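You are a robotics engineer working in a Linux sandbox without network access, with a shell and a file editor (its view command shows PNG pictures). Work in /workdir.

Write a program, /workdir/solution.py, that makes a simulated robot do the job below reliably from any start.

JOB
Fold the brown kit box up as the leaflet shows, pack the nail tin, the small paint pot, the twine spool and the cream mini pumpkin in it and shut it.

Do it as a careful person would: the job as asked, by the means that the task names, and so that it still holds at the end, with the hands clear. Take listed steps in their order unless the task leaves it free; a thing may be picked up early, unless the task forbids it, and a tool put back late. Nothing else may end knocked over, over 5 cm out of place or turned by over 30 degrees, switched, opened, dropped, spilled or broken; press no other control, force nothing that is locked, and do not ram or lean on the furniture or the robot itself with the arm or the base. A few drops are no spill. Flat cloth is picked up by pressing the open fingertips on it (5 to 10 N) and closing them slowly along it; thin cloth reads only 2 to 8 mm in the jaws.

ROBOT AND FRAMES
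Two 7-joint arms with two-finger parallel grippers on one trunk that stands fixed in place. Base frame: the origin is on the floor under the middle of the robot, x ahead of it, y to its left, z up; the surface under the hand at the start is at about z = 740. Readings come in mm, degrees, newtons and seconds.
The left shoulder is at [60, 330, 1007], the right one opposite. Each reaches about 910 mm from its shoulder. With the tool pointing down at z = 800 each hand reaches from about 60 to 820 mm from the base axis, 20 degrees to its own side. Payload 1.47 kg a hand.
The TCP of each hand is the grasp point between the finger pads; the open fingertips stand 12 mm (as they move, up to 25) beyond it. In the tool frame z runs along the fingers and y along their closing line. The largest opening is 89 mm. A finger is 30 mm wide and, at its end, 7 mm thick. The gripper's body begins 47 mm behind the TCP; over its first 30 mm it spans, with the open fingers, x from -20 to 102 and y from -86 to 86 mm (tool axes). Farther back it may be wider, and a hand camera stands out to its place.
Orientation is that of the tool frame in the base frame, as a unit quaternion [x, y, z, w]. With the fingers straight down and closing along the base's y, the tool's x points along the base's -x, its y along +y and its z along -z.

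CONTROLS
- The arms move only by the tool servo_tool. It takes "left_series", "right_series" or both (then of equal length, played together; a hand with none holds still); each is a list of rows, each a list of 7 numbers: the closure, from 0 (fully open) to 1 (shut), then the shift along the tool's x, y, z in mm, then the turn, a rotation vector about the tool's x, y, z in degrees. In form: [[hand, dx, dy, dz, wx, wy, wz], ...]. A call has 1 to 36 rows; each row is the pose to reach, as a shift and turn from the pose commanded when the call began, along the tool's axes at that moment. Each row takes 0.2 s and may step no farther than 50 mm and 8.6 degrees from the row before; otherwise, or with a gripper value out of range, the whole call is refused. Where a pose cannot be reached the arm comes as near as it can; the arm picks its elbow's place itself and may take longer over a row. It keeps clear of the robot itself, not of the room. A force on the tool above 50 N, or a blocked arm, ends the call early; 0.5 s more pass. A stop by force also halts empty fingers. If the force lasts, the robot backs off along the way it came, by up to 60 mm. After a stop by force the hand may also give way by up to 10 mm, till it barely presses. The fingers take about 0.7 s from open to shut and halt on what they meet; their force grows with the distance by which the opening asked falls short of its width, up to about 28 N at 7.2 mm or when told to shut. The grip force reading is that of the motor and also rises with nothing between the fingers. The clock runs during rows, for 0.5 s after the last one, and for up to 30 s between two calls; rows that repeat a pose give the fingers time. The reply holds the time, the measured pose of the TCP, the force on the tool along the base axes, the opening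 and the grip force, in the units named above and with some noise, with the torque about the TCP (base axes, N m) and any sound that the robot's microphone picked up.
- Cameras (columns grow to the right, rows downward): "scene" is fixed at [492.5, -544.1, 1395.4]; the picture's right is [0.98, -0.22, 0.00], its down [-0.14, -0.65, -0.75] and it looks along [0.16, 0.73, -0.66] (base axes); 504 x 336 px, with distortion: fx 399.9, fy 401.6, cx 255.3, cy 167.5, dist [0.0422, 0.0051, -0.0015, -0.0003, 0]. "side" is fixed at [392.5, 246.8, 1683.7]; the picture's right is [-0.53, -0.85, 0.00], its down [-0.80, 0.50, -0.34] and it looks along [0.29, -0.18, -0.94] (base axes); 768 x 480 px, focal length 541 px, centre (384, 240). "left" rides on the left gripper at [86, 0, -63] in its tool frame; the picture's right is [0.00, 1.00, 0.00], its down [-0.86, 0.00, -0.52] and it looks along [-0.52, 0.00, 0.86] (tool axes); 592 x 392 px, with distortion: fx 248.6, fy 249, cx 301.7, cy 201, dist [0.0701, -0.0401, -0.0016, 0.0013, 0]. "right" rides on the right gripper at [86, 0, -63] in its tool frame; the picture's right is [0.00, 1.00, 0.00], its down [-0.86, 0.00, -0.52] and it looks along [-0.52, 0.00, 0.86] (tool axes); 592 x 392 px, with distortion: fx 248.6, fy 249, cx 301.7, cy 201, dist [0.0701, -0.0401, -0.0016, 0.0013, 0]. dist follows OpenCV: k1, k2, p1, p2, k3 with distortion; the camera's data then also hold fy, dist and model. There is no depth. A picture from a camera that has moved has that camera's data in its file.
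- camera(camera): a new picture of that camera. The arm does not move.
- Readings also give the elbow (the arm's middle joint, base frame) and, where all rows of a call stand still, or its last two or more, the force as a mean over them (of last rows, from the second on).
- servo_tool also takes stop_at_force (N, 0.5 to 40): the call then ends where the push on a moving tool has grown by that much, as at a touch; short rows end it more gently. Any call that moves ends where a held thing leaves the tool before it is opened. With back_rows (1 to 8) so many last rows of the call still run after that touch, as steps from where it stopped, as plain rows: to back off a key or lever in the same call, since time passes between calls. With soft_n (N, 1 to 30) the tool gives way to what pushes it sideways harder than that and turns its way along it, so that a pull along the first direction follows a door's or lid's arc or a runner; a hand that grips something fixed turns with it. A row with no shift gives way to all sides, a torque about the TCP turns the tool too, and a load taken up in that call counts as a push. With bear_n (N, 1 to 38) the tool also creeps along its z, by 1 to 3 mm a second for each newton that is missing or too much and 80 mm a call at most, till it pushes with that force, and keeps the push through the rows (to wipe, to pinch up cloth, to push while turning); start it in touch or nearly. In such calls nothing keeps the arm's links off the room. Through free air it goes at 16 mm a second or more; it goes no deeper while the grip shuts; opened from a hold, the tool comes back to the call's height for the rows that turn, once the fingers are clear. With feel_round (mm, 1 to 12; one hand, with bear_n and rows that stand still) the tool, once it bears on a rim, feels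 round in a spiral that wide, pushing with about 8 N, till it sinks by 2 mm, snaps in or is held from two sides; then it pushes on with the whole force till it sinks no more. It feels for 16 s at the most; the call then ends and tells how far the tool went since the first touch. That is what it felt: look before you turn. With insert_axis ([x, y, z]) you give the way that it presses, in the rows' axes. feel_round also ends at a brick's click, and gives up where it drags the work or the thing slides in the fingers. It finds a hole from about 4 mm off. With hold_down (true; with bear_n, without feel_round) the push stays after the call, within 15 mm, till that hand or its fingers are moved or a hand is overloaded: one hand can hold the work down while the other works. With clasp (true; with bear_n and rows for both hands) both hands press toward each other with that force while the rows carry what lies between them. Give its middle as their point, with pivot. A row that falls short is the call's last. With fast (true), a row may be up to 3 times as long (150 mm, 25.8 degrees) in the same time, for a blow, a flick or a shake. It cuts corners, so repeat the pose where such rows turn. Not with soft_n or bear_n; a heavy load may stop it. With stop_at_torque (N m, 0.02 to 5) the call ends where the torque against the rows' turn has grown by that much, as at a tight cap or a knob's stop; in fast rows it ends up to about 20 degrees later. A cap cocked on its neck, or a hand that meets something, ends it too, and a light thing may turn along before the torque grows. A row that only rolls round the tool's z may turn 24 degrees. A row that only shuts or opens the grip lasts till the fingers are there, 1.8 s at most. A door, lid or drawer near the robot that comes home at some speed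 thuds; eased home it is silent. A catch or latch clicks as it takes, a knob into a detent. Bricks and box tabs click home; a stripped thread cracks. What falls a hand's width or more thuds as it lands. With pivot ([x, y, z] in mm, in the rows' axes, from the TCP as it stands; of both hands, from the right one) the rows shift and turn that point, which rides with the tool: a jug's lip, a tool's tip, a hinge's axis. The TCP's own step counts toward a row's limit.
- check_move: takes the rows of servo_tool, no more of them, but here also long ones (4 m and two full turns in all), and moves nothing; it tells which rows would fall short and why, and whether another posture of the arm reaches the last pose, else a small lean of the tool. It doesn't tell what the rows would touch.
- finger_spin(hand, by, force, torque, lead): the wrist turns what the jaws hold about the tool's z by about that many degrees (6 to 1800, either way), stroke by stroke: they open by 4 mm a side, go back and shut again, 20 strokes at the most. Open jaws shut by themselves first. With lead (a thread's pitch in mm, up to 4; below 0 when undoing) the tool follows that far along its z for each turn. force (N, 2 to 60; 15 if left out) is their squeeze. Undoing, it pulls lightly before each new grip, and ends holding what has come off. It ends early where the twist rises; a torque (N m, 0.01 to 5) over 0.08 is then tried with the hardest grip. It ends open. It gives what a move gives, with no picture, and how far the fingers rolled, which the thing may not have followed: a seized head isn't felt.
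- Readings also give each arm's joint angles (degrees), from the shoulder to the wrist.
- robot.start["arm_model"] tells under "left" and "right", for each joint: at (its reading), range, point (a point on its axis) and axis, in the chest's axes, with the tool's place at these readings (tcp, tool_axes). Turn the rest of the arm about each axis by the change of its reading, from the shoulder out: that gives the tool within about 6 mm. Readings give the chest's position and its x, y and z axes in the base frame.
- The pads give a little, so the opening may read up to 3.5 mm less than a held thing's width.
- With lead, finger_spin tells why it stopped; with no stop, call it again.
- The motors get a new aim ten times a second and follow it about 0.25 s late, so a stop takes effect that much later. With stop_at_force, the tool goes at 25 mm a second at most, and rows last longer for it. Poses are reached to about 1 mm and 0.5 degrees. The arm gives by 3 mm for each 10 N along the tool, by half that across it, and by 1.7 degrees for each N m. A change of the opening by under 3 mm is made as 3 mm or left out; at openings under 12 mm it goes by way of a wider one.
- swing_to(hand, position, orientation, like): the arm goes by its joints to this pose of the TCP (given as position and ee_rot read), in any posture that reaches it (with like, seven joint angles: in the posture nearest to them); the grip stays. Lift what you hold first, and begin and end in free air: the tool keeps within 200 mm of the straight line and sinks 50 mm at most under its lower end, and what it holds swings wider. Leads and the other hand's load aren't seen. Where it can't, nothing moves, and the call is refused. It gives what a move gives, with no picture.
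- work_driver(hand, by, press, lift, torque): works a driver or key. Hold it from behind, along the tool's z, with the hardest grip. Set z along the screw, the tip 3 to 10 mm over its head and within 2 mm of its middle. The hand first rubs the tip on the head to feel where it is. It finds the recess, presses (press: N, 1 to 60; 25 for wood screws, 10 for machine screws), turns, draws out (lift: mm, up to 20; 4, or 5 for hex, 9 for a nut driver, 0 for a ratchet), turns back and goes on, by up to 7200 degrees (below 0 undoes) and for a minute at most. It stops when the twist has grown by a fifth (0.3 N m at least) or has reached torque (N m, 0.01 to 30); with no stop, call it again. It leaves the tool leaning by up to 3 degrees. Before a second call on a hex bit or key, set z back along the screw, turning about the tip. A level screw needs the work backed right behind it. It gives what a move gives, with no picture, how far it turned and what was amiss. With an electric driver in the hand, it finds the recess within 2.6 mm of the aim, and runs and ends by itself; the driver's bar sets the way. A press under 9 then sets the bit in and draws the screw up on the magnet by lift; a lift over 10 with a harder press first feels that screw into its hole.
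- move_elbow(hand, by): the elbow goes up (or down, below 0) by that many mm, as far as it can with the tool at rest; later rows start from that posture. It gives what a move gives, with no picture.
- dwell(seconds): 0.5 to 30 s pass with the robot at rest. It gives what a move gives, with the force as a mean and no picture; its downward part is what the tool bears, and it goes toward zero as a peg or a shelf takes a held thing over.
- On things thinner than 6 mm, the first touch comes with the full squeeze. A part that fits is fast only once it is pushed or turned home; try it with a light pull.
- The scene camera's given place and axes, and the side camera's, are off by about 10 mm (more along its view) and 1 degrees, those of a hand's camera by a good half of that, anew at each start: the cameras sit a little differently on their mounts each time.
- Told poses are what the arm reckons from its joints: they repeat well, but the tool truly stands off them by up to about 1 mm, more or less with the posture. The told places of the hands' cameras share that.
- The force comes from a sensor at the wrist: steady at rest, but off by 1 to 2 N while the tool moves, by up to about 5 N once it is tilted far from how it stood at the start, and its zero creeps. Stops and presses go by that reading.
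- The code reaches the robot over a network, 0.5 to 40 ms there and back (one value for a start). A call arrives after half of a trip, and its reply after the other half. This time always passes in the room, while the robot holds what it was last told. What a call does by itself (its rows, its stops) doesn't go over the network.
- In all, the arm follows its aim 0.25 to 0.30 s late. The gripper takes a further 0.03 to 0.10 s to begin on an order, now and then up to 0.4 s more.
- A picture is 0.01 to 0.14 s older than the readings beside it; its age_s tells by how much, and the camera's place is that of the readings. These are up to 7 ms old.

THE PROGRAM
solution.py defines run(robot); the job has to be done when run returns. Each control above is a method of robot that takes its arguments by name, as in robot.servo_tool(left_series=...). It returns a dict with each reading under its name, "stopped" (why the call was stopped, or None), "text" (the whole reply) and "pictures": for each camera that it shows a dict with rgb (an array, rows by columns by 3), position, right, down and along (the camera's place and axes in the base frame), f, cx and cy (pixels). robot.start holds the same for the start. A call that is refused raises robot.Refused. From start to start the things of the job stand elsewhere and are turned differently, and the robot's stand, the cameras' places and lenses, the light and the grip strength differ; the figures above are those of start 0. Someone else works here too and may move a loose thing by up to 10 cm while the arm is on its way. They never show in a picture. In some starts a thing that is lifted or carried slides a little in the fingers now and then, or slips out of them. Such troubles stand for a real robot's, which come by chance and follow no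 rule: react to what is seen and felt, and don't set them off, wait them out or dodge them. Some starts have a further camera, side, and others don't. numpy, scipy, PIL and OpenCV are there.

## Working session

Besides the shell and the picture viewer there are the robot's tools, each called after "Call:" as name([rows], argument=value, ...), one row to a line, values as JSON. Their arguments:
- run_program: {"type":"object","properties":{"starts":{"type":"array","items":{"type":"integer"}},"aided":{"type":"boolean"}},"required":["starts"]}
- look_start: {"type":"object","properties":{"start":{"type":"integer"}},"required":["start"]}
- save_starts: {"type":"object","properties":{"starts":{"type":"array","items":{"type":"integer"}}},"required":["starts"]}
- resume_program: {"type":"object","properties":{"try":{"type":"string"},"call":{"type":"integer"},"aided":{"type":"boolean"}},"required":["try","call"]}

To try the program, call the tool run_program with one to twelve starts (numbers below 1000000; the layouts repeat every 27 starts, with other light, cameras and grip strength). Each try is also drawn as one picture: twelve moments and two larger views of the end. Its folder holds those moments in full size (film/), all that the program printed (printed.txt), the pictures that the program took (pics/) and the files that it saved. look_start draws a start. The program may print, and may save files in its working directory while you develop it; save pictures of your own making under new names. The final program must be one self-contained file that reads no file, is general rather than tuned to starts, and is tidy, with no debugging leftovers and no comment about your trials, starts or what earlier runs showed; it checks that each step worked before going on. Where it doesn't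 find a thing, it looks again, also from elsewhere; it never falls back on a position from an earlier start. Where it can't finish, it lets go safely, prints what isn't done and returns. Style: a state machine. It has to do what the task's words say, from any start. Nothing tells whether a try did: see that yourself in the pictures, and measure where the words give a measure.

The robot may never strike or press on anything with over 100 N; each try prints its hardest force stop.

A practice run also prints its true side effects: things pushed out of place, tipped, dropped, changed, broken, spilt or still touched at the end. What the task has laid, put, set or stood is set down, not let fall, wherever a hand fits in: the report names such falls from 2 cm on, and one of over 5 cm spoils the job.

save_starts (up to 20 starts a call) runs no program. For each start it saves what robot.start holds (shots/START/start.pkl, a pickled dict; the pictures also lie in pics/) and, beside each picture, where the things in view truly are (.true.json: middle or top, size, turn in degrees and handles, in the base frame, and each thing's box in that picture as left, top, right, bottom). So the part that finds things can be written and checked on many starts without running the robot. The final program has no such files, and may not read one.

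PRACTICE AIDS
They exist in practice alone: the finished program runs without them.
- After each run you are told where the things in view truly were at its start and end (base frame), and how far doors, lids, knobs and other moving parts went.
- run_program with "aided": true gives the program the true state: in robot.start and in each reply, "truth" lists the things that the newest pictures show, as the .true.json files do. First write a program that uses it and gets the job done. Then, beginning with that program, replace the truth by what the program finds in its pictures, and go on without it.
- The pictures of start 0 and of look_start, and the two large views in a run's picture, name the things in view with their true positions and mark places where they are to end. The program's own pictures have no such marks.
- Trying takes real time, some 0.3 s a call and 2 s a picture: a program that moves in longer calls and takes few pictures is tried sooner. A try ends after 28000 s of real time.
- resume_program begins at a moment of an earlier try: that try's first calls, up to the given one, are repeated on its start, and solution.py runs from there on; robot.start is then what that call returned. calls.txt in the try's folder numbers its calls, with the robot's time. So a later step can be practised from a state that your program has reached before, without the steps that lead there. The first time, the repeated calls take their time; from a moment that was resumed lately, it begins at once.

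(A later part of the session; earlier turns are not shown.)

```bash
cd /workdir; cat dev/a_base.py; cat dev/b_things.py
```

```text
import re
from collections import Counter, namedtuple
from contextlib import suppress
from functools import partial
from itertools import product

import cv2
import numpy as np
from scipy.optimize import least_squares, linear_sum_assignment
from scipy.spatial.transform import Rotation

TABLE = 740.0
HANDS = ("left", "right")
U, V, Z = np.eye(3)
OPEN, WRIST, REACH = 88.9, 247.0, 690.0
SHOULDERS = {"left": np.array([60.0, 330.0]), "right": np.array([60.0, -330.0])}


class Trouble(Exception):
    """A step did not work."""


def require(condition, complaint):
    if not condition:
        raise Trouble(complaint)


# ---------------------------------------------------------------- geometry

def sind(degrees):
    return np.sin(np.radians(degrees))


def cosd(degrees):
    return np.cos(np.radians(degrees))


def unit(vector):
    vector = np.asarray(vector, float)
    return vector / np.linalg.norm(vector)


def turn(axis, degrees):
    return Rotation.from_rotvec(unit(axis) * np.radians(degrees)).as_matrix()


def bearing_of(vector):
    return np.degrees(np.arctan2(vector[1], vector[0]))


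def between(bearing, other):
    return abs((bearing - other + 180) % 360 - 180)


def leaning(toward, degrees):
    """The fingers' direction when the hand's top leans toward a level direction."""
    return -Z * cosd(degrees) - unit(toward) * sind(degrees)


def steps(first, last, most):
    return np.linspace(first, last, int(np.ceil(abs(last - first) / most)) + 1)


def fingertip(width):
    """How far the fingertips stand beyond the TCP at this opening."""
    return np.sqrt(55.0 ** 2 - (width / 2 - 9) ** 2) - 29.9


class Pose:
    """A TCP pose in the base frame, with the jaws' opening."""

    def __init__(self, position, axes, width):
        self.position, self.axes, self.width = np.array(position, float), np.array(axes, float), width

    def shifted(self, by):
        return Pose(self.position + by, self.axes, self.width)

    def back(self, distance):
        """Drawn back along the fingers."""
        return self.shifted(-distance * self.axes[:, 2])

    def opened(self, width):
        return Pose(self.position, self.axes, width)

    def height(self):
        """How high the fingertips are over the table."""
        return self.position[2] + self.axes[2, 2] * fingertip(self.width) - TABLE

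    def spin(self, other):
        return Rotation.from_matrix(self.axes.T @ other.axes).as_rotvec(degrees=True)

    def toward(self, other, part):
        return Pose(self.position + part * (other.position - self.position),
                    self.axes @ Rotation.from_rotvec(part * self.spin(other), degrees=True).as_matrix(),
                    self.width + part * (other.width - self.width))

    def longest_step(self, goal, done, pace):
        """The share of the way to a goal that the next row may cover."""
        distance, rise = np.linalg.norm(goal.position - self.position), goal.height() - self.height()
        if rise < distance / 2:
            pace = min(pace, np.interp(self.height() + done * rise, [75, 130], [13, 45]))
        return 1 / max(distance / pace, np.linalg.norm(self.spin(goal)) / 7.5, 1)


class Frame:
    """Axes on the table. For the box: u across it, v toward its lid, z up. It may be mirrored."""

    def __init__(self, x, y, heading, mirror=1):
        self.origin, self.heading, self.mirror = np.array([x, y, TABLE]), heading, mirror
        self.axes = turn(Z, heading) @ np.diag([1.0, mirror, 1.0])

    def to_base(self, points):
        return self.origin + np.asarray(points, float) @ self.axes.T

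    def moved(self, by, heading=0.0):
        return Frame(*self.to_base(by)[:2], self.heading + heading, self.mirror)

    def from_base(self, points):
        return (np.asarray(points, float) - self.origin) @ self.axes

    def pose(self, point, along, camera, width=0.0, finger=None):
        """Puts the fingertips' middle at a point, or the pad's end of the finger on the side `finger`."""
        z = unit(self.axes @ along)
        x = self.axes @ camera
        x = unit(x - z * (x @ z))
        y = np.cross(z, x)
        position = self.to_base(point) - z * fingertip(width)
        if finger is not None:
            position -= y * np.sign(y @ (self.axes @ finger)) * width / 2
        return Pose(position, np.column_stack([x, y, z]), width)


# ---------------------------------------------------------------- the arms

class Arms:
    """Moves the hands through poses and keeps the newest readings."""

    def __init__(self, robot):
        self.robot, self.reading = robot, robot.start
        self.aim = {hand: self.measured(hand) for hand in HANDS}
        self.carrying, self.bearing, self.clicks = None, None, 0

    def measured(self, hand):
        axes = Rotation.from_quat(self.reading[hand + "_ee_rot"]).as_matrix()
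        return Pose(self.reading[hand + "_position"], axes, self.width(hand))

    def width(self, hand):
        return float(np.clip(self.reading[hand + "_gripper_width"], 0, OPEN))

    def force(self, hand):
        return np.array(self.reading[hand + "_force"], float)

    def _rows(self, paths, pace):
        """Splits paths of equal length into rows that go in step. Near the table the hands go gently."""
        rows = {hand: [] for hand in paths}
        last = {hand: self.aim[hand] for hand in paths}
        for goals in zip(*paths.values()):
            goals, done = dict(zip(paths, goals)), 0.0
            parts = []
            while done < 1 - 1e-6:
                done += min(last[hand].longest_step(goal, done, pace) for hand, goal in goals.items())
                parts.append(done)
            for hand, goal in goals.items():
                rows[hand] += [last[hand].toward(goal, part / done) for part in parts]
            last = goals
        return rows

    def _row(self, hand, pose):
        start = self.aim[hand]
        closure = np.clip(1 - pose.width / OPEN, 0, 1)
        return [float(value) for value in (closure, *((pose.position - start.position) @ start.axes), *start.spin(pose))]

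    def move_both(self, paths, pace=45.0, **options):
        """Plays the paths; `pace` is the longest step of a row. Tells why it stopped, or None."""
        rows = self._rows(paths, pace)
        while any(rows.values()):
            series = {hand: [self._row(hand, pose) for pose in poses[:36]] for hand, poses in rows.items()}
            spun = np.max([np.linalg.norm(np.array(part)[:, 4:], axis=1) for part in series.values()], axis=0)
            count = int(np.argmax(spun > 90)) if spun.max() > 90 else len(spun)
            self.reading = self.robot.servo_tool(
                **{hand + "_series": part[:count] for hand, part in series.items()}, **options)
            self.clicks += sum(line.count("click") for line in self.reading["text"].splitlines() if "heard" in line)
            stopped, before = self.reading["stopped"], dict(self.aim)
            if not stopped:
                self.aim.update({hand: poses[count - 1] for hand, poses in rows.items()})
                if any(float(miss) > 10 for miss in re.findall(r"short by ([\d.]+) mm", self.reading["text"])):
                    self.aim.update({hand: self.measured(hand).opened(self.aim[hand].width) for hand in rows})
                    raise Trouble("a pose is out of reach")
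                rows = {hand: poses[count:] for hand, poses in rows.items()}
                continue
            for hand in rows if "as was asked" in stopped else HANDS:
                self.aim[hand] = self.measured(hand).opened(self.aim[hand].width)
            if "as was asked" in stopped:
                return stopped
            if "left the tool" not in stopped or self.carrying:
                raise Trouble(stopped)
            row = int(re.search(r"row (\d+)", stopped).group(1)) - 1
            left = len(next(iter(rows.values()))) - row
            rows = self._rows({hand: rows[hand][row:] if hand in rows else [before[hand]] * left for hand in HANDS}, pace)
        return None

    def move(self, hand, *poses, **options):
        return self.move_both({hand: list(poses)}, **options)

    def jaws(self, hand, width):
        return self.move(hand, self.aim[hand].opened(width))

    def bear(self, hand, force):
        """Presses straight down with this force and keeps pressing while the other hand works."""
        down = (-Z @ self.aim[hand].axes).tolist()
        self.move(hand, *[self.aim[hand]] * 7, bear_n=force, insert_axis=down, hold_down=True)
        self.bearing = hand

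    def ease(self):
        """Ends such a press."""
        hand, self.bearing = self.bearing, None
        self.move(hand, self.aim[hand].shifted(12 * Z), self.aim[hand].shifted(40 * Z))
        self.aim[hand] = self.measured(hand).opened(self.aim[hand].width)

    def wait(self, seconds):
        self.reading = self.robot.dwell(seconds=seconds)

    def posture(self, hand, pose):
        """Joint angles of a relaxed, elbow-up posture for a pose."""
        side = 1 if hand == "left" else -1
        wrist = pose.position - WRIST * pose.axes[:, 2]
        ahead, inward = wrist[0] - 60, 330 - side * wrist[1]
        bearing = bearing_of((ahead, inward))
        camera = bearing_of((pose.axes[0, 0], -side * pose.axes[1, 0]))
        reach = np.hypot(ahead, inward)
        shoulder = np.interp(reach, [300, 600, 700], [-8, 38, 60])
        elbow = np.interp(reach, [300, 600, 700], [163, 95, 55])
        return [bearing, shoulder, 0.0, elbow, 0.0, 180 - shoulder - elbow, (bearing - camera + 180) % 360 - 180]

    def twisted(self, hand):
        """Whether the wrist has flipped over on its way."""
        joints = self.reading[hand + "_joint angles"]
        return abs(joints[4]) > 95 or joints[5] < 0

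    def swing(self, hand, pose):
        orientation = Rotation.from_matrix(pose.axes).as_quat()
        try:
            self.reading = self.robot.swing_to(hand=hand, position=pose.position.tolist(), orientation=orientation.tolist(),
                                               like=[float(angle) for angle in self.posture(hand, pose)])
        except self.robot.Refused:
            self.move(hand, pose.opened(self.aim[hand].width))
        else:
            self.aim[hand] = self.measured(hand).opened(self.aim[hand].width)


# ---------------------------------------------------------------- the things to pack

Size = namedtuple("Size", "radius height rim")  # rim: the height of the outline that shows from above
THINGS = {
    "nail tin": Size(24.5, 26.0, 26.0),
    "small paint pot": Size(20.0, 35.0, 35.0),
    "twine spool": Size(22.5, 34.0, 34.0),
    "cream mini pumpkin": Size(22.5, 33.0, 21.0),
}
CELL = 1.5
Fall = namedtuple("Fall", "score place level bearing")


def ramp(value, none, full):
    return np.clip((value - none) / (full - none), 0, 1)


def round_mean(image, inner, outer, pattern=np.ones_like):
    """The mean of a map over a ring about each cell; `pattern` weighs it by the direction."""
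    reach = int(outer / CELL) + 1
    x, y = np.mgrid[-reach:reach + 1, -reach:reach + 1] * CELL
    ring = ramp(np.hypot(x, y), inner - CELL, inner) * ramp(np.hypot(x, y), outer + CELL, outer)
    return cv2.filter2D(np.float32(image), -1, np.float32(ring * pattern(np.arctan2(y, x)) / ring.sum()))


def grid_about(place, reach):
    return table_grid(CELL, 0, place[0] - reach, place[0] + reach, place[1] - reach, place[1] + reach)


def apart(grid, places):
    """The cells that lie clear of things standing at these places."""
    return np.all([np.linalg.norm(grid[..., :2] - place, axis=-1) > 32 for place in places], axis=0)


def likeness(view, name, grid, in_box):
    """For each cell of a grid on the table: how much the picture looks like this thing standing there."""
    radius, _, rim = THINGS[name]
    pixels = view.project(grid + rim * Z)
    rgb = view.colours(pixels)
    dx, dy = np.gradient(np.dstack([np.log(rgb[..., 1] + 15), 4 * greenness(rgb), warmth(rgb)]), axis=(0, 1))
    strongest = cv2.dilate((dx * dx + dy * dy).sum(axis=2), np.ones((3, 3), np.uint8)) + 0.0006
    score = (round_mean((dx * dx - dy * dy).sum(axis=2) / strongest, radius, radius, lambda a: np.cos(2 * a))
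             + round_mean(2 * (dx * dy).sum(axis=2) / strongest, radius, radius, lambda a: np.sin(2 * a)))
    score *= ramp(round_mean(view.shows(pixels) & (rgb[..., 0] > 55), 0, radius), 0.75, 0.9)
    ground = is_table(rgb) | (rgb.min(axis=2) > 235) | in_box
    score *= ramp(round_mean(ground, radius + 8, radius + 18), 0.15, 0.4)
    warm = round_mean(warmth(rgb), 9, radius - 5)
    if name == "twine spool":
        return score * ramp(warm, 0.22, 0.32) * ramp(warm, 1.1, 0.9)
    top = warmth(view.colours(view.project(grid + 31 * Z)))
    stem = ramp(cv2.dilate(round_mean(top, 0, 2.5), np.ones((5, 5), np.uint8)) - round_mean(top, 8, 13), 0.08, 0.2)
    pale = ramp(warm, 0.3, 0.2) * ramp(round_mean(is_table(rgb) & (rgb[..., 1] < 190), 0, radius - 4), 0.6, 0.3)
    return score * pale * (0.3 + stem if name == "cream mini pumpkin" else 1 - 0.7 * stem)


def find_things(views, names, grid, box, taken=(), least=0.45):
    """The places (x, y) of the named things that these pictures show on the table or in the box."""
    in_box = np.all(np.abs(box.from_base(grid)[..., :2]) < 110, axis=-1)
    maps = np.array([np.max([likeness(view, name, grid, in_box) for view in views], axis=0) for name in names])
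    maps *= apart(grid, taken)
    best, spots = maps.max(axis=0), []
    while best.max() > least and len(spots) < 8:
        distance = np.linalg.norm(grid - grid[np.unravel_index(best.argmax(), best.shape)], axis=-1)
        spots.append(distance < 9)
        best[distance < 36] = 0
    scores = np.array([[scored[spot].max() for spot in spots] for scored in maps]).reshape(len(names), -1)
    found = {}
    for row, column in zip(*linear_sum_assignment(scores, maximize=True)):
        if scores[row, column] > least:
            weights = np.maximum(maps[row] - 0.8 * scores[row, column], 0)[spots[column]]
            found[names[row]] = np.average(grid[spots[column]][:, :2], axis=0, weights=weights)
            DBG[names[row]]=scores[row,column]  #dev
    return found


def edge_map(view):
    """For each pixel: the cosine and sine of twice its edge's angle, and 1 unless a black finger hides it."""
    dy, dx = np.gradient(np.dstack([np.log(view.rgb[..., 1] + 15), warmth(view.rgb)]), axis=(0, 1))
    edges = np.dstack([(dx * dx - dy * dy).sum(axis=2), 2 * (dx * dy).sum(axis=2)])
    edges = cv2.GaussianBlur(edges / ((dx * dx + dy * dy).sum(axis=2, keepdims=True) + 0.0004), (0, 0), 0.6)
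    hidden = (view.rgb[..., 0] < 70) & (warmth(view.rgb) < 0.25)
    shown = 1 - cv2.dilate(np.float32(hidden), np.ones((7, 7), np.uint8))
    return np.dstack([edges * shown[..., None], shown])


def contour(name, axis, sight):
    """Points about a thing's middle that make its outline when seen along these lines, and the outline's way at each."""
    radius, half = THINGS[name].radius, THINGS[name].height / 2
    side = np.cross(axis, sight + 1e-6)
    side /= np.linalg.norm(side, axis=1, keepdims=True)
    top, facing = np.cross(side, axis), (sight @ axis)[:, None]

    def ellipse(middle, other, last):
        return [(middle + radius * side * cosd(angle) + other * sind(angle), other / radius * cosd(angle) - side * sind(angle))
                for angle in range(15, last, 30)]

    if name == "cream mini pumpkin":
        steep = np.arctan2(facing / half, np.sum(sight * top, axis=1, keepdims=True) / radius)
        return ellipse(0, half * np.cos(steep) * axis - radius * np.sin(steep) * top, 360)
    front = np.sign(facing) * axis
    return (ellipse(half * front, radius * top, 360) + ellipse(-half * front, radius * top, 180)
            + [(part * half * front + end * (radius - 2) * side, front) for end in (-1, 1) for part in (-0.6, 0, 0.6)])


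def outline_fit(view, edges, name, middles, axis):
    """For a thing about this axis at each of these middles: how well the edges fit its outline, and how much of it shows."""
    offsets, tangents = np.array(contour(name, axis, view.position - middles)).swapaxes(0, 1)
    pixels = view.project(middles + offsets)
    way = view.project(middles + offsets + tangents) - pixels
    slope = 2 * np.arctan2(way[..., 1], way[..., 0])
    seen = cv2.remap(edges, pixels.astype(np.float32), None, cv2.INTER_LINEAR)
    return -np.mean(seen[..., 0] * np.cos(slope) + seen[..., 1] * np.sin(slope), axis=0), seen[..., 2].mean(axis=0)


def likely_cells(views, name, grid, card):
    """Every other cell of those that show a thing's colours and have the table or the card about them."""
    votes, seen = 0, 0
    for view in views:
        pixels = view.project(grid + 22 * Z)
        rgb = view.colours(pixels)
        on_card = cv2.remap(view.silhouette(card), pixels.astype(np.float32), None, cv2.INTER_NEAREST) > 0
        pale = (warmth(rgb) < 0.36) & ((greenness(rgb) < 0.04) | (rgb.min(axis=2) > 205))
        coloured = {"twine spool": is_card(rgb), "small paint pot": pale | (warmth(rgb) > 1)}.get(name, pale)
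        shown = rgb[..., 0] > 55
        votes += shown & (round_mean(coloured, 0, 12) > 0.4) & (round_mean(is_table(rgb) | on_card, 34, 46) > 0.45)
        seen += shown
    return grid[::2, ::2][(votes > 0.3 * seen)[::2, ::2]]


def find_fallen(views, name, cells, levels, taken, count=1):
    """The likeliest ways in which a thing stands or lies over these cells, best first. Upright, it has no bearing."""
    radius, height, _ = THINGS[name]
    feet = np.concatenate([cells[apart(cells, taken) | np.full(len(cells), level > 20)] + level * Z for level in levels])
    if not len(feet):
        return []
    bearings, edges, fits = [None, *range(0, 180, 15)], [edge_map(view) for view in views], []
    for bearing in bearings:
        axis, middles = (Z, feet + height / 2 * Z) if bearing is None else (turn(Z, bearing) @ U, feet + radius * Z)
        fit, shown = np.sum([outline_fit(view, edge, name, middles, axis) for view, edge in zip(views, edges)], axis=0)
        fits.append(fit / (shown + 0.5))
    fits, found = np.array(fits), []
    for _ in range(count):
        way, cell = np.unravel_index(fits.argmax(), fits.shape)
        found.append(Fall(fits[way, cell], feet[cell, :2], feet[cell, 2] - TABLE, bearings[way]))
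        fits[:, np.linalg.norm((feet - feet[cell])[:, :2], axis=1) < 30] = 0
    return found
DBG={}  #dev
```

```bash
cd /workdir; sed -n 1,470p dev/c_job.py
```

```text
# ---------------------------------------------------------------- the job

CLEAR, HIGH, FINGER = 115.0, 215.0, 8.0
INSIDE_EDGE, CARRY, GRIP = 46.0, 82.0, 26.0
SIDES = {-1: "near", 1: "far"}
Grasp = namedtuple("Grasp", "name hand heading tilt across wide")
SLOTS = [np.array([u, v, CARD]) for u in (-37.0, 37.0) for v in (-22.0, 34.0)]


def nearer_hand(place):
    return "left" if place[1] > 0 else "right"


def tilt_to_reach(away, heading):
    """How far a hand with this heading must lean back to reach a place that lies so far from its shoulder."""
    wrists = {tilt: away - WRIST * sind(tilt) * np.array([cosd(heading), sind(heading)]) for tilt in range(0, 45, 2)}
    return min([tilt for tilt, wrist in wrists.items() if np.linalg.norm(wrist) < REACH], default=45)


def clearance(points, obstacles):
    return (np.linalg.norm(points[:, None, :2] - obstacles[:, :2], axis=2) - obstacles[:, 2]).min()


class Job:
    """The states of the job. Each is a method that gives the next state's name, or raises Trouble."""

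    def __init__(self, robot):
        self.robot, self.arms, self.eyes = robot, Arms(robot), Eyes(robot)
        self.box, self.angles, self.fixed_cameras = None, {}, []
        self.things, self.packed, self.dropped, self.lying, self.grasps = {}, {}, {}, {}, []
        self.pressed, self.failures, self.interrupted = {}, Counter(), None

    # ------------------------------------------------------------ small moves

    @property
    def lid_hand(self):
        return HANDS[self.box.mirror < 0]

    @property
    def front_hand(self):
        return HANDS[self.box.mirror > 0]

    @property
    def grasp(self):
        return self.grasps[-1]

    def outward(self, hand):
        """The direction along the box toward this hand's end."""
        return V if hand == self.lid_hand else -V

    def by_edge(self, inside, y):
        """The box's frame when it lies square to the table's edge, its middle this far inside it."""
        edge = self.eyes.edge
        return Frame(*edge.to_base(inside * U + y * V)[:2], edge.heading, self.box.mirror)

    def card_points(self, frame, above=-np.inf):
        """The outlines of the box's panels as seen from above, when it lies at this frame; only the higher parts if asked."""
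        points = np.concatenate([RIMS[name][0] @ matrix.T + shift for name, (matrix, shift) in fold_up(frame, self.angles).items()])
        return points[points[:, 2] > TABLE + above, :2]

    def room(self, frame, places):
        """How far the card at this frame stays from the nearest of some places."""
        card = self.card_points(frame)
        return min([np.linalg.norm(card - place, axis=1).min() for place in places], default=np.inf)

    def work_place(self, inside):
        """A place at the table's edge where both hands reach the box well and it keeps clear of the things."""
        frames = [self.by_edge(inside, y * self.box.mirror) for y in range(-65, 40, 10)]
        return max(frames, key=lambda frame: min(self.room(frame, self.things.values()), 52))

    def pinch(self, hand, pose, what):
        self.arms.move(hand, pose.opened(0))
        require(self.arms.width(hand) > 1.2, f"the fingers missed the {what}")

    def press(self, poses, force):
        """Goes down to poses that just touch, then on till each hand bears this force, straight down."""
        arms = self.arms
        arms.move_both({hand: [pose.shifted(10 * Z)] for hand, pose in poses.items()})
        free = {hand: arms.force(hand) for hand in poses}
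        offsets = {hand: np.array([-0.1, 0, -0.55]) * force for hand in poses}
        for _ in range(5):
            arms.move_both({hand: [pose.shifted(offsets[hand])] for hand, pose in poses.items()}, pace=8)
            self.pressed.update(offsets)
            borne = {hand: arms.force(hand) - free[hand] for hand in poses}
            if all(f[2] > 0.85 * force and np.hypot(*f[:2]) < 0.5 + 0.07 * force for f in borne.values()):
                return
            for hand, f in borne.items():
                offsets[hand] = offsets[hand] + np.append(0.6 * f[:2], -np.clip((force - f[2]) / 1.6, -3, 6))
        require(min(f[2] for f in borne.values()) > force / 2, "there is nothing under the fingers to press on")

    def rise(self, *hands, height=CLEAR):
        """Eases off what the hands press on and takes them straight up."""
        paths = {}
        for hand in hands:
            eased = self.arms.aim[hand].shifted(-self.pressed.pop(hand, 0 * Z))
            tips = eased.height()
            if tips < height - 1:
                paths[hand] = [eased, eased.shifted(min(5, height - tips) * Z), eased.shifted((height - tips) * Z)]
        if paths:
            self.arms.move_both(paths)

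    def travel(self, hand, pose, swing=False):
        """Goes through free air. Where the hand has far to turn it swings by the joints, high above everything."""
        if swing or np.linalg.norm(self.arms.aim[hand].spin(pose)) > 100 or self.arms.twisted(hand):
            self.rise(hand, height=HIGH)
            self.arms.swing(hand, pose.shifted(max(HIGH - pose.height(), 0) * Z))
        self.arms.move(hand, pose)

    def park(self, hand):
        self.rise(hand, height=140)
        self.travel(hand, Frame(430, SHOULDERS[hand][1], 0).pose(HIGH * Z, -Z, U, OPEN))

    def holding_pose(self, frame, hand, u, away):
        out = self.outward(hand)
        return frame.pose(u * U + away * out + 6.5 * Z, leaning(out, 30), U)

    def hold_down(self, hand, u=0.0, away=32.0):
        """Holds the box's bottom down with shut fingers that lean out of the other hand's way."""
        pose = self.holding_pose(self.box, hand, u, away)
        self.travel(hand, pose.shifted(CLEAR * Z))
        self.press({hand: pose}, 25)

    # ------------------------------------------------------------ looking

    def survey(self):
        """Finds the flat blank and the table's edge, and learns from them how the cameras really sit."""
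        arms, eyes, again = self.arms, self.eyes, self.failures["survey"]
        for error in eyes.errors.values():
            error[:] = 0
        views = [eyes.view(camera, None if again else picture) for camera, picture in self.robot.start["pictures"].items()]
        rough = eyes.rough_box(views, {})
        middle = Frame(540, np.clip(rough.to_base(69 * V)[1], -90, 170) if rough else 50, 0)
        ends, height = {"left": V, "right": -V}, (210 + 50 * again) * Z
        for hand, out in ends.items():
            arms.swing(hand, middle.pose(170 * out + height, -Z, out, OPEN))
        views += [eyes.view(hand) for hand in HANDS]
        arms.move_both({hand: [middle.pose(50 * U + 140 * out + height, leaning(out, 20), U, OPEN)]
                        for hand, out in ends.items()})
        views += [eyes.view(hand) for hand in HANDS]
        close = [view for view in views if view.camera in HANDS]
        rough, eyes.edge = eyes.rough_box(views, {}), eyes.find_edge(close)
        require(rough, "the flat box is not to be seen")
        box, _, met = eyes.fit(views, rough, {}, calibrate=eyes.cameras, reaches=(30, 20, 12, 7, 4))
        require(np.mean(met) > 0.45, "the flat box's outline is unclear")
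        eyes.edge = eyes.find_edge(close)
        require(eyes.edge, "the table's edge is not to be seen")
        self.box = box
        self.fixed_cameras = [view.camera for view, share in zip(views, met) if view.camera not in HANDS and share > 0.4]
        seen = find_things(close, list(THINGS), table_grid(CELL, 0, 540, 940, -420, 540), box)
        self.things = {name: place for name, place in seen.items() if self.room(box, [place]) > 25}
        self.dev.compare('survey', met)  #dev
        self.dev.things()  #dev
        return "lay_out"

    def looking_pose(self, hand):
        out = self.outward(hand)
        return self.box.pose(40 * U + 30 * V + 150 * out + 180 * Z, leaning(out, 20), U, OPEN)

    def views(self):
        return [self.eyes.view(camera) for camera in (*HANDS, *self.fixed_cameras)]

    def look(self, *creases, back_off=True):
        """Measures the box's place and these creases, and gives the pictures."""
        arms, eyes = self.arms, self.eyes
        if back_off:
            self.rise(*HANDS)
            arms.move_both({hand: [self.looking_pose(hand)] for hand in HANDS})
        views = self.views()
        self.dev.before(creases)  #dev
        box, angles, met = self.measure(views, self.box, creases, (14, 7, 4))
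        if np.mean(met) < 0.36:
            rough = eyes.rough_box(views, self.angles, [box.mirror]) or self.box
            box, angles, met = max((box, angles, met), self.measure(views, rough, creases, (30, 20, 12, 7, 4)),
                                   key=lambda result: np.mean(result[2]))
            print('  searched', met)  #dev
        require(np.mean(met) > 0.27, "the box is not to be seen as it should be")
        self.box, self.angles = box, angles
        self.dev.compare('look', met)  #dev
        return views

    def measure(self, views, box, creases, reaches):
        box, angles, met = self.eyes.fit(views, box, self.angles, creases, reaches=reaches)
        likeliest = dict(angles)
        for crease in creases:
            others = [angle for angle in range(0, 100, 12) if abs(angle - angles[crease]) > 17]
            likeliest[crease] = self.eyes.likeliest(views, box, likeliest, crease, others)
        return (box, angles, met) if likeliest == angles else self.eyes.fit(views, box, likeliest, creases)

    def check(self, least, *creases):
        for crease in creases:
            require(self.angles[crease] >= least, f"the {crease} stands at only {self.angles[crease]:.0f} degrees")

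    def confirm(self, views, crease, *others):
        """Checks that a crease stands as it should, and not at one of these other angles."""
        box = self.eyes.fit(views, self.box, self.angles)[0]
        self.angles[crease] = self.eyes.likeliest(views, box, self.angles, crease, others)
        require(self.angles[crease] not in others, f"the {crease} is not where it should be")

    # ------------------------------------------------------------ the blank to the table's edge

    def drag(self, goal):
        """Slides the flat blank to another place with a hand on its front wall and one on its back wall."""
        arms, start = self.arms, self.box
        poses = {hand: self.holding_pose(start, hand, 0, 108) for hand in HANDS}
        arms.move_both({hand: [pose.shifted(CLEAR * Z)] for hand, pose in poses.items()})
        self.press(poses, 10)
        count = max(np.linalg.norm(goal.origin - start.origin) / 14, abs(goal.heading - start.heading) / 4)
        frames = [Frame(*(start.origin + part * (goal.origin - start.origin))[:2],
                        start.heading + part * (goal.heading - start.heading), start.mirror)
                  for part in steps(0, 1, 1 / max(count, 1))]
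        arms.move_both({hand: [self.holding_pose(frame, hand, 0, 108).shifted(self.pressed[hand]) for frame in frames]
                        for hand in HANDS})
        self.box = goal

    def lay_out(self):
        """Brings the blank to where its near side overhangs the table's edge, so that a finger gets under it."""
        goal = self.work_place(85)
        for _ in range(3):
            self.drag(goal)
            self.look()
            if np.linalg.norm(self.box.origin - goal.origin) < 12 and abs(self.box.heading - goal.heading) < 3.5:
                return "near_side"
        raise Trouble("the flat box does not follow the fingers")

    # ------------------------------------------------------------ sides and ears

    def under_edge(self, hinge, out, length, angle, lean, camera, width=OPEN, bite=13.0):
        """The pose in which the outer pad bears a panel that stands at this angle: on its edge, later on its face."""
        along = out * cosd(angle) + Z * sind(angle)
        edge = hinge + Z * CARD / 2 + length * along + CARD / 2 * (out * sind(angle) - Z * cosd(angle))
        slope = along if angle > 90 - lean else -leaning(out, lean)
        return self.box.pose(edge - bite * slope, leaning(out, lean), camera, width, out)

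    def near_side(self):
        """Lifts the overhanging side from below and creases it well past upright, as it springs back."""
        arms, hand = self.arms, self.front_hand

        def bearing(angle):
            return self.under_edge(-SIDE_HINGE * U - 45 * V, -U, 48.5, angle, 28, -V, bite=15)

        self.hold_down(self.lid_hand, 20)
        below = bearing(0).shifted(-13 * Z)
        above = below.back(70)
        self.travel(hand, above.shifted(60 * Z))
        arms.move(hand, above, below, *[bearing(angle) for angle in steps(0, 143, 9)])
        arms.wait(4)
        arms.move(hand, *[bearing(angle) for angle in steps(143, 62, 12)])
        self.angles["near side"] = 77
        self.look("near side")
        self.check(66, "near side")
        return "far_side"

    def side_grip(self, frame, sign, angle, tilt=0.0, width=0.0):
        """A pose on the near (-1) or far (1) side at its angle, with the blank tipped over the table's edge."""
        tip = turn(V, -tilt)
        along = sign * U * cosd(angle) + Z * sind(angle)
        point = (INSIDE_EDGE + sign * SIDE_HINGE) * U - sign * 50 * V + Z * CARD / 2 + 21 * along
        return frame.pose(tip @ point - INSIDE_EDGE * U, -tip @ along, -sign * V, width)

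    def far_side(self):
        """Tips the blank over the table's edge by its near side, which lifts the far side into the other hand."""
        arms, holder, hand = self.arms, self.lid_hand, self.front_hand
        angle, goal = self.angles["near side"], self.by_edge(INSIDE_EDGE, self.box.origin[1])
        grip = self.side_grip(self.box, -1, angle, width=30)
        astride = self.side_grip(goal, 1, 47, 17, OPEN)
        self.travel(hand, astride.shifted(50 * Z + 8 * goal.axes[:, 0]))
        self.travel(holder, grip.back(90))
        arms.move(holder, grip)
        self.pinch(holder, self.side_grip(self.box, -1, angle), "near side")
        arms.move(holder, self.side_grip(goal, -1, angle), self.side_grip(goal, -1, angle, 17), pace=15)
        self.box = goal
        arms.move(hand, astride.shifted(8 * goal.axes[:, 0]), astride)
        self.pinch(hand, self.side_grip(goal, 1, 47, 17), "far side")
        free = self.side_grip(goal, -1, angle, 17, 36)
        arms.move(holder, free)
        arms.move(holder, free.back(55), self.side_grip(goal, -1, 90, 0, 36).shifted(goal.axes @ (130 * V + 110 * Z)))
        arms.move(hand, *[self.side_grip(goal, 1, angle) for angle in steps(64, 136, 7)])
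        arms.wait(2)
        arms.move(hand, *[self.side_grip(goal, 1, angle) for angle in steps(129, 84, 7)])
        arms.jaws(hand, 30)
        self.angles["far side"] = 77
        self.look("near side", "far side")
        self.check(66, "far side")
        return "ears"

    def fold_ear(self, hand, sign, fold=146):
        """Takes an ear between the fingers and turns it about its crease."""
        arms, out, side = self.arms, self.outward(hand), self.angles[SIDES[sign] + " side"]

        def on_ear(angle, width, tilt=88.0):
            up = sign * U * cosd(tilt) + Z * sind(tilt)
            along = out * cosd(angle) + (Z * cosd(tilt) - sign * U * sind(tilt)) * sind(angle)
            point = sign * SIDE_HINGE * U + EAR_HINGE * out + 26 * up + 41 * along
            return self.box.pose(point, -up, -sign * along, width)

        first = on_ear(0, 34, side)
        self.travel(hand, first.back(65))
        arms.move(hand, first)
        self.pinch(hand, on_ear(0, 0, side), "ear")
        arms.move(hand, *[on_ear(angle, 0) for angle in steps(0, fold, 7)])
        require(arms.width(hand) > 1.2, "the ear slipped out of the fingers")
        arms.wait(3)
        arms.move(hand, *[on_ear(angle, 0) for angle in steps(fold, fold - 49, 7)], on_ear(fold - 56, 0, side))
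        arms.jaws(hand, 30)
        self.rise(hand, height=90)

    def ears(self):
        for end, hand, holder in (("front", self.front_hand, self.lid_hand), ("back", self.lid_hand, self.front_hand)):
            flat = {sign: f"{side} {end} ear" for sign, side in SIDES.items() if not self.angles.get(f"{side} {end} ear")}
            if flat:
                self.hold_down(holder, 15, 48)
                for sign, ear in flat.items():
                    self.fold_ear(hand, sign)
                    self.angles[ear] = 83
                views = self.look("near side", "far side")
                for ear in flat.values():
                    self.confirm(views, ear, 0)
        return "front_wall"

    # ------------------------------------------------------------ the front wall

    def front_wall(self):
        """Lifts the front wall by its overhanging corner and creases it."""
        arms, hand = self.arms, self.front_hand

        def bearing(angle):
            across = np.interp(angle, [20, 60], [-70, -20])
            return self.under_edge(-END_HINGE * V + across * U, -V, 102, angle, 40, U, 40, 15)

        self.hold_down(self.lid_hand, 0, 42)
        below = bearing(0).shifted(-8 * Z)
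        above = below.back(60)
        self.travel(hand, above.shifted(50 * Z))
        arms.move(hand, above, below)
        arms.move(hand, *[bearing(angle) for angle in steps(0, 92, 7)])
        arms.wait(2)
        arms.move(hand, *[bearing(angle) for angle in steps(92, 40, 13)])
        arms.move(hand, bearing(40).back(50))
        self.angles["front wall"] = 46
        self.look("near side", "far side", "front wall")
        self.check(33, "front wall")
        return "inner_wall"

    def hold_sides(self):
        """Lays the open fingers across both back ears and presses them down, which stands both sides upright."""
        arms, hand, along = self.arms, self.lid_hand, leaning(V, 80)

        def on_ears(height, width):
            return self.box.pose(84 * V + (height + 15) * Z + 22 * along, along, Z, width)

        self.travel(hand, on_ears(CLEAR, OPEN))
        arms.move(hand, on_ears(66, OPEN))
        arms.move(hand, on_ears(50, OPEN), pace=5)
        arms.move(hand, on_ears(42, 80), pace=2)
        arms.jaws(hand, OPEN)
        arms.bear(hand, 24)
        self.angles.update({"near side": 92, "far side": 92})
        self.look("near side", "far side", "front wall", back_off=False)

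    def behind_wall(self, angle):
        """The pose in which the back of the shut fingers bears the front wall at this angle."""
        pose = self.under_edge(-END_HINGE * V + 15 * U, -V, 102, angle, 40, U, 0, 15)
        return pose.shifted(self.box.axes @ (-7 * (V * cosd(40) + Z * sind(40))))

    def roll_pose(self, roll):
        """The leading fingertip on the inner wall, rolled over by this angle; the other finger backs the front wall."""
        def direction(angle):
            return V * sind(angle) + Z * cosd(angle)

        reach = np.interp(roll, [0, 60, 90, 120, 180], [38, 46, 42, 37, 40])
        point = (-END_HINGE * V + (CARD / 2 + WALL) * Z + 6.7 * direction(min(0.85 * roll, 88))
                 + reach * direction(roll) + CARD / 2 * direction(roll - 90) - V * np.interp(roll, [50, 80], [7, 0]))
        lean = np.interp(roll, [90, 120, 150, 170], [40, 27, 10, 0])
        backing = -END_HINGE - np.interp(roll, [100, 150], [4, 1.5])
        width = (point[1] - backing) / cosd(lean) if roll > 85 else 66
        return self.box.pose(point + 15 * U, leaning(-V, lean), U, width, V)

    def inner_wall(self):
        """Rolls the inner wall over the front ears and presses the wall's top till both tabs click into their slots."""
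        arms, hand, presser = self.arms, self.front_hand, self.lid_hand
        self.hold_sides()
        first = self.angles["front wall"] - 24
        arms.move(hand, self.behind_wall(first).shifted(self.box.axes @ (-45 * V + 55 * Z)), self.behind_wall(first))
        arms.move(hand, *[self.behind_wall(wall) for wall in steps(first, 80, 10)], self.roll_pose(0))
        arms.move(hand, *[self.roll_pose(roll) for roll in steps(0, 180, 4)])
        arms.jaws(hand, 0)
        self.dev.angles('shut', presser)  #dev
        require(6 < arms.width(hand) < 14, "the inner wall did not roll in")
        arms.ease()
        self.rise(presser, height=125)
        top = self.box.pose(-40 * U - 82 * V + 59 * Z, leaning((-0.7, 0.7, 0), 45), U + V)
        self.travel(presser, top.shifted(self.box.axes @ (-20 * U + 110 * V + 65 * Z)))
        arms.move(presser, top.shifted(self.box.axes @ (-20 * U + 70 * V + 40 * Z)), top.shifted(15 * Z))
        self.press({presser: top}, 24)
        arms.jaws(hand, 22)
        for _ in range(6):
            self.dev.angles(f'clicks {arms.clicks} {arms.force(presser)}')  #dev
            if arms.clicks >= 2:
                break
            arms.jaws(hand, 0)
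            arms.jaws(hand, 22)
        self.rise(presser)
        arms.move(presser, arms.aim[presser].shifted(self.box.axes @ (110 * V + 40 * Z)))
        self.travel(presser, self.looking_pose(presser))
        require(arms.clicks >= 2, "the tabs did not click home")
        self.angles.update({"near side": 89, "far side": 89, "front wall": 90, "wall top": 83, "inner wall": 97})
        self.look()
        return "back_wall"

    # ------------------------------------------------------------ back wall and lid

    def wall_grip(self, frame, width=0.0):
        return frame.pose(10 * U - 78.3 * V + 20 * Z, leaning(U, 22), U, width)

    def hold_front(self):
        """Takes hold of the finished front wall, unless the hand has it already."""
        arms, hand, grip = self.arms, self.front_hand, self.wall_grip(self.box, 30)
        if arms.aim[hand].width > 0:
            arms.move(hand, grip.back(70), grip)
            self.pinch(hand, grip, "front wall")

    def look_at_lid(self, *creases):
        self.rise(self.lid_hand, height=150)
        self.travel(self.lid_hand, self.box.pose(40 * U + 300 * V + 230 * Z, leaning(V, 20), U, OPEN))
        self.look("back wall", *creases, back_off=False)

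    def behind(self, hinge, out, length, angle, lean, camera, bite=13.0):
        """The pose in which the shut fingers bear a panel from behind: on its edge at first, later on its face."""
        along, face = out * cosd(angle) + Z * sind(angle), out * sind(angle) - Z * cosd(angle)
        edge = hinge + length * along + CARD / 2 * face
        axis, back = leaning(out, lean), Z * sind(lean) - out * cosd(lean)
        if angle < 90 - lean:
            point = edge + bite * axis - FINGER * back
        else:
            point = edge - bite * along + FINGER * abs(back @ face) * face
        return self.box.pose(point, axis, camera)

    def tuck_ear(self, sign, fold=160):
        """Sweeps a back ear well past its place with the back of the shut fingers, so that it stays inside."""
        arms, hand = self.arms, self.lid_hand

        def behind(angle, gap=0.0):
            along, face = V * cosd(angle) - sign * U * sind(angle), V * sind(angle) + sign * U * cosd(angle)
            point = sign * SIDE_HINGE * U + EAR_HINGE * V + 24 * Z + 30 * along + (9 + gap) * face
            return self.box.pose(point, -Z, -sign * along, 0)

        first = behind(70, 14)
        self.travel(hand, first.shifted(65 * Z))
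        arms.move(hand, first, *[behind(angle) for angle in steps(70, fold, 7)])
        self.dev.angles('ear')  #dev
        arms.wait(2)
        arms.move(hand, behind(fold - 25), behind(fold - 50).shifted(25 * Z), behind(fold - 60).shifted(65 * Z))
        self.angles[SIDES[sign] + " back ear"] = 95

    def back_wall(self):
        """Creases the back wall by lifting the lid's overhanging wing, then slides the box in over the table."""
        arms, hand, holder = self.arms, self.lid_hand, self.front_hand

        def behind(angle):
            pose = self.under_edge(END_HINGE * V - 98 * U, V, 194, angle, 40, U, 0, np.interp(angle, [0, 60], [15, 28]))
            return pose.shifted(self.box.axes @ (7 * (V * cosd(40) - Z * sind(40))))

        self.hold_front()
        for sign in SIDES:
            self.tuck_ear(sign)
        below = behind(0).shifted(-6 * Z)
        above = below.back(60)
        self.travel(hand, above.shifted(80 * Z))
        arms.move(hand, above, below)
```

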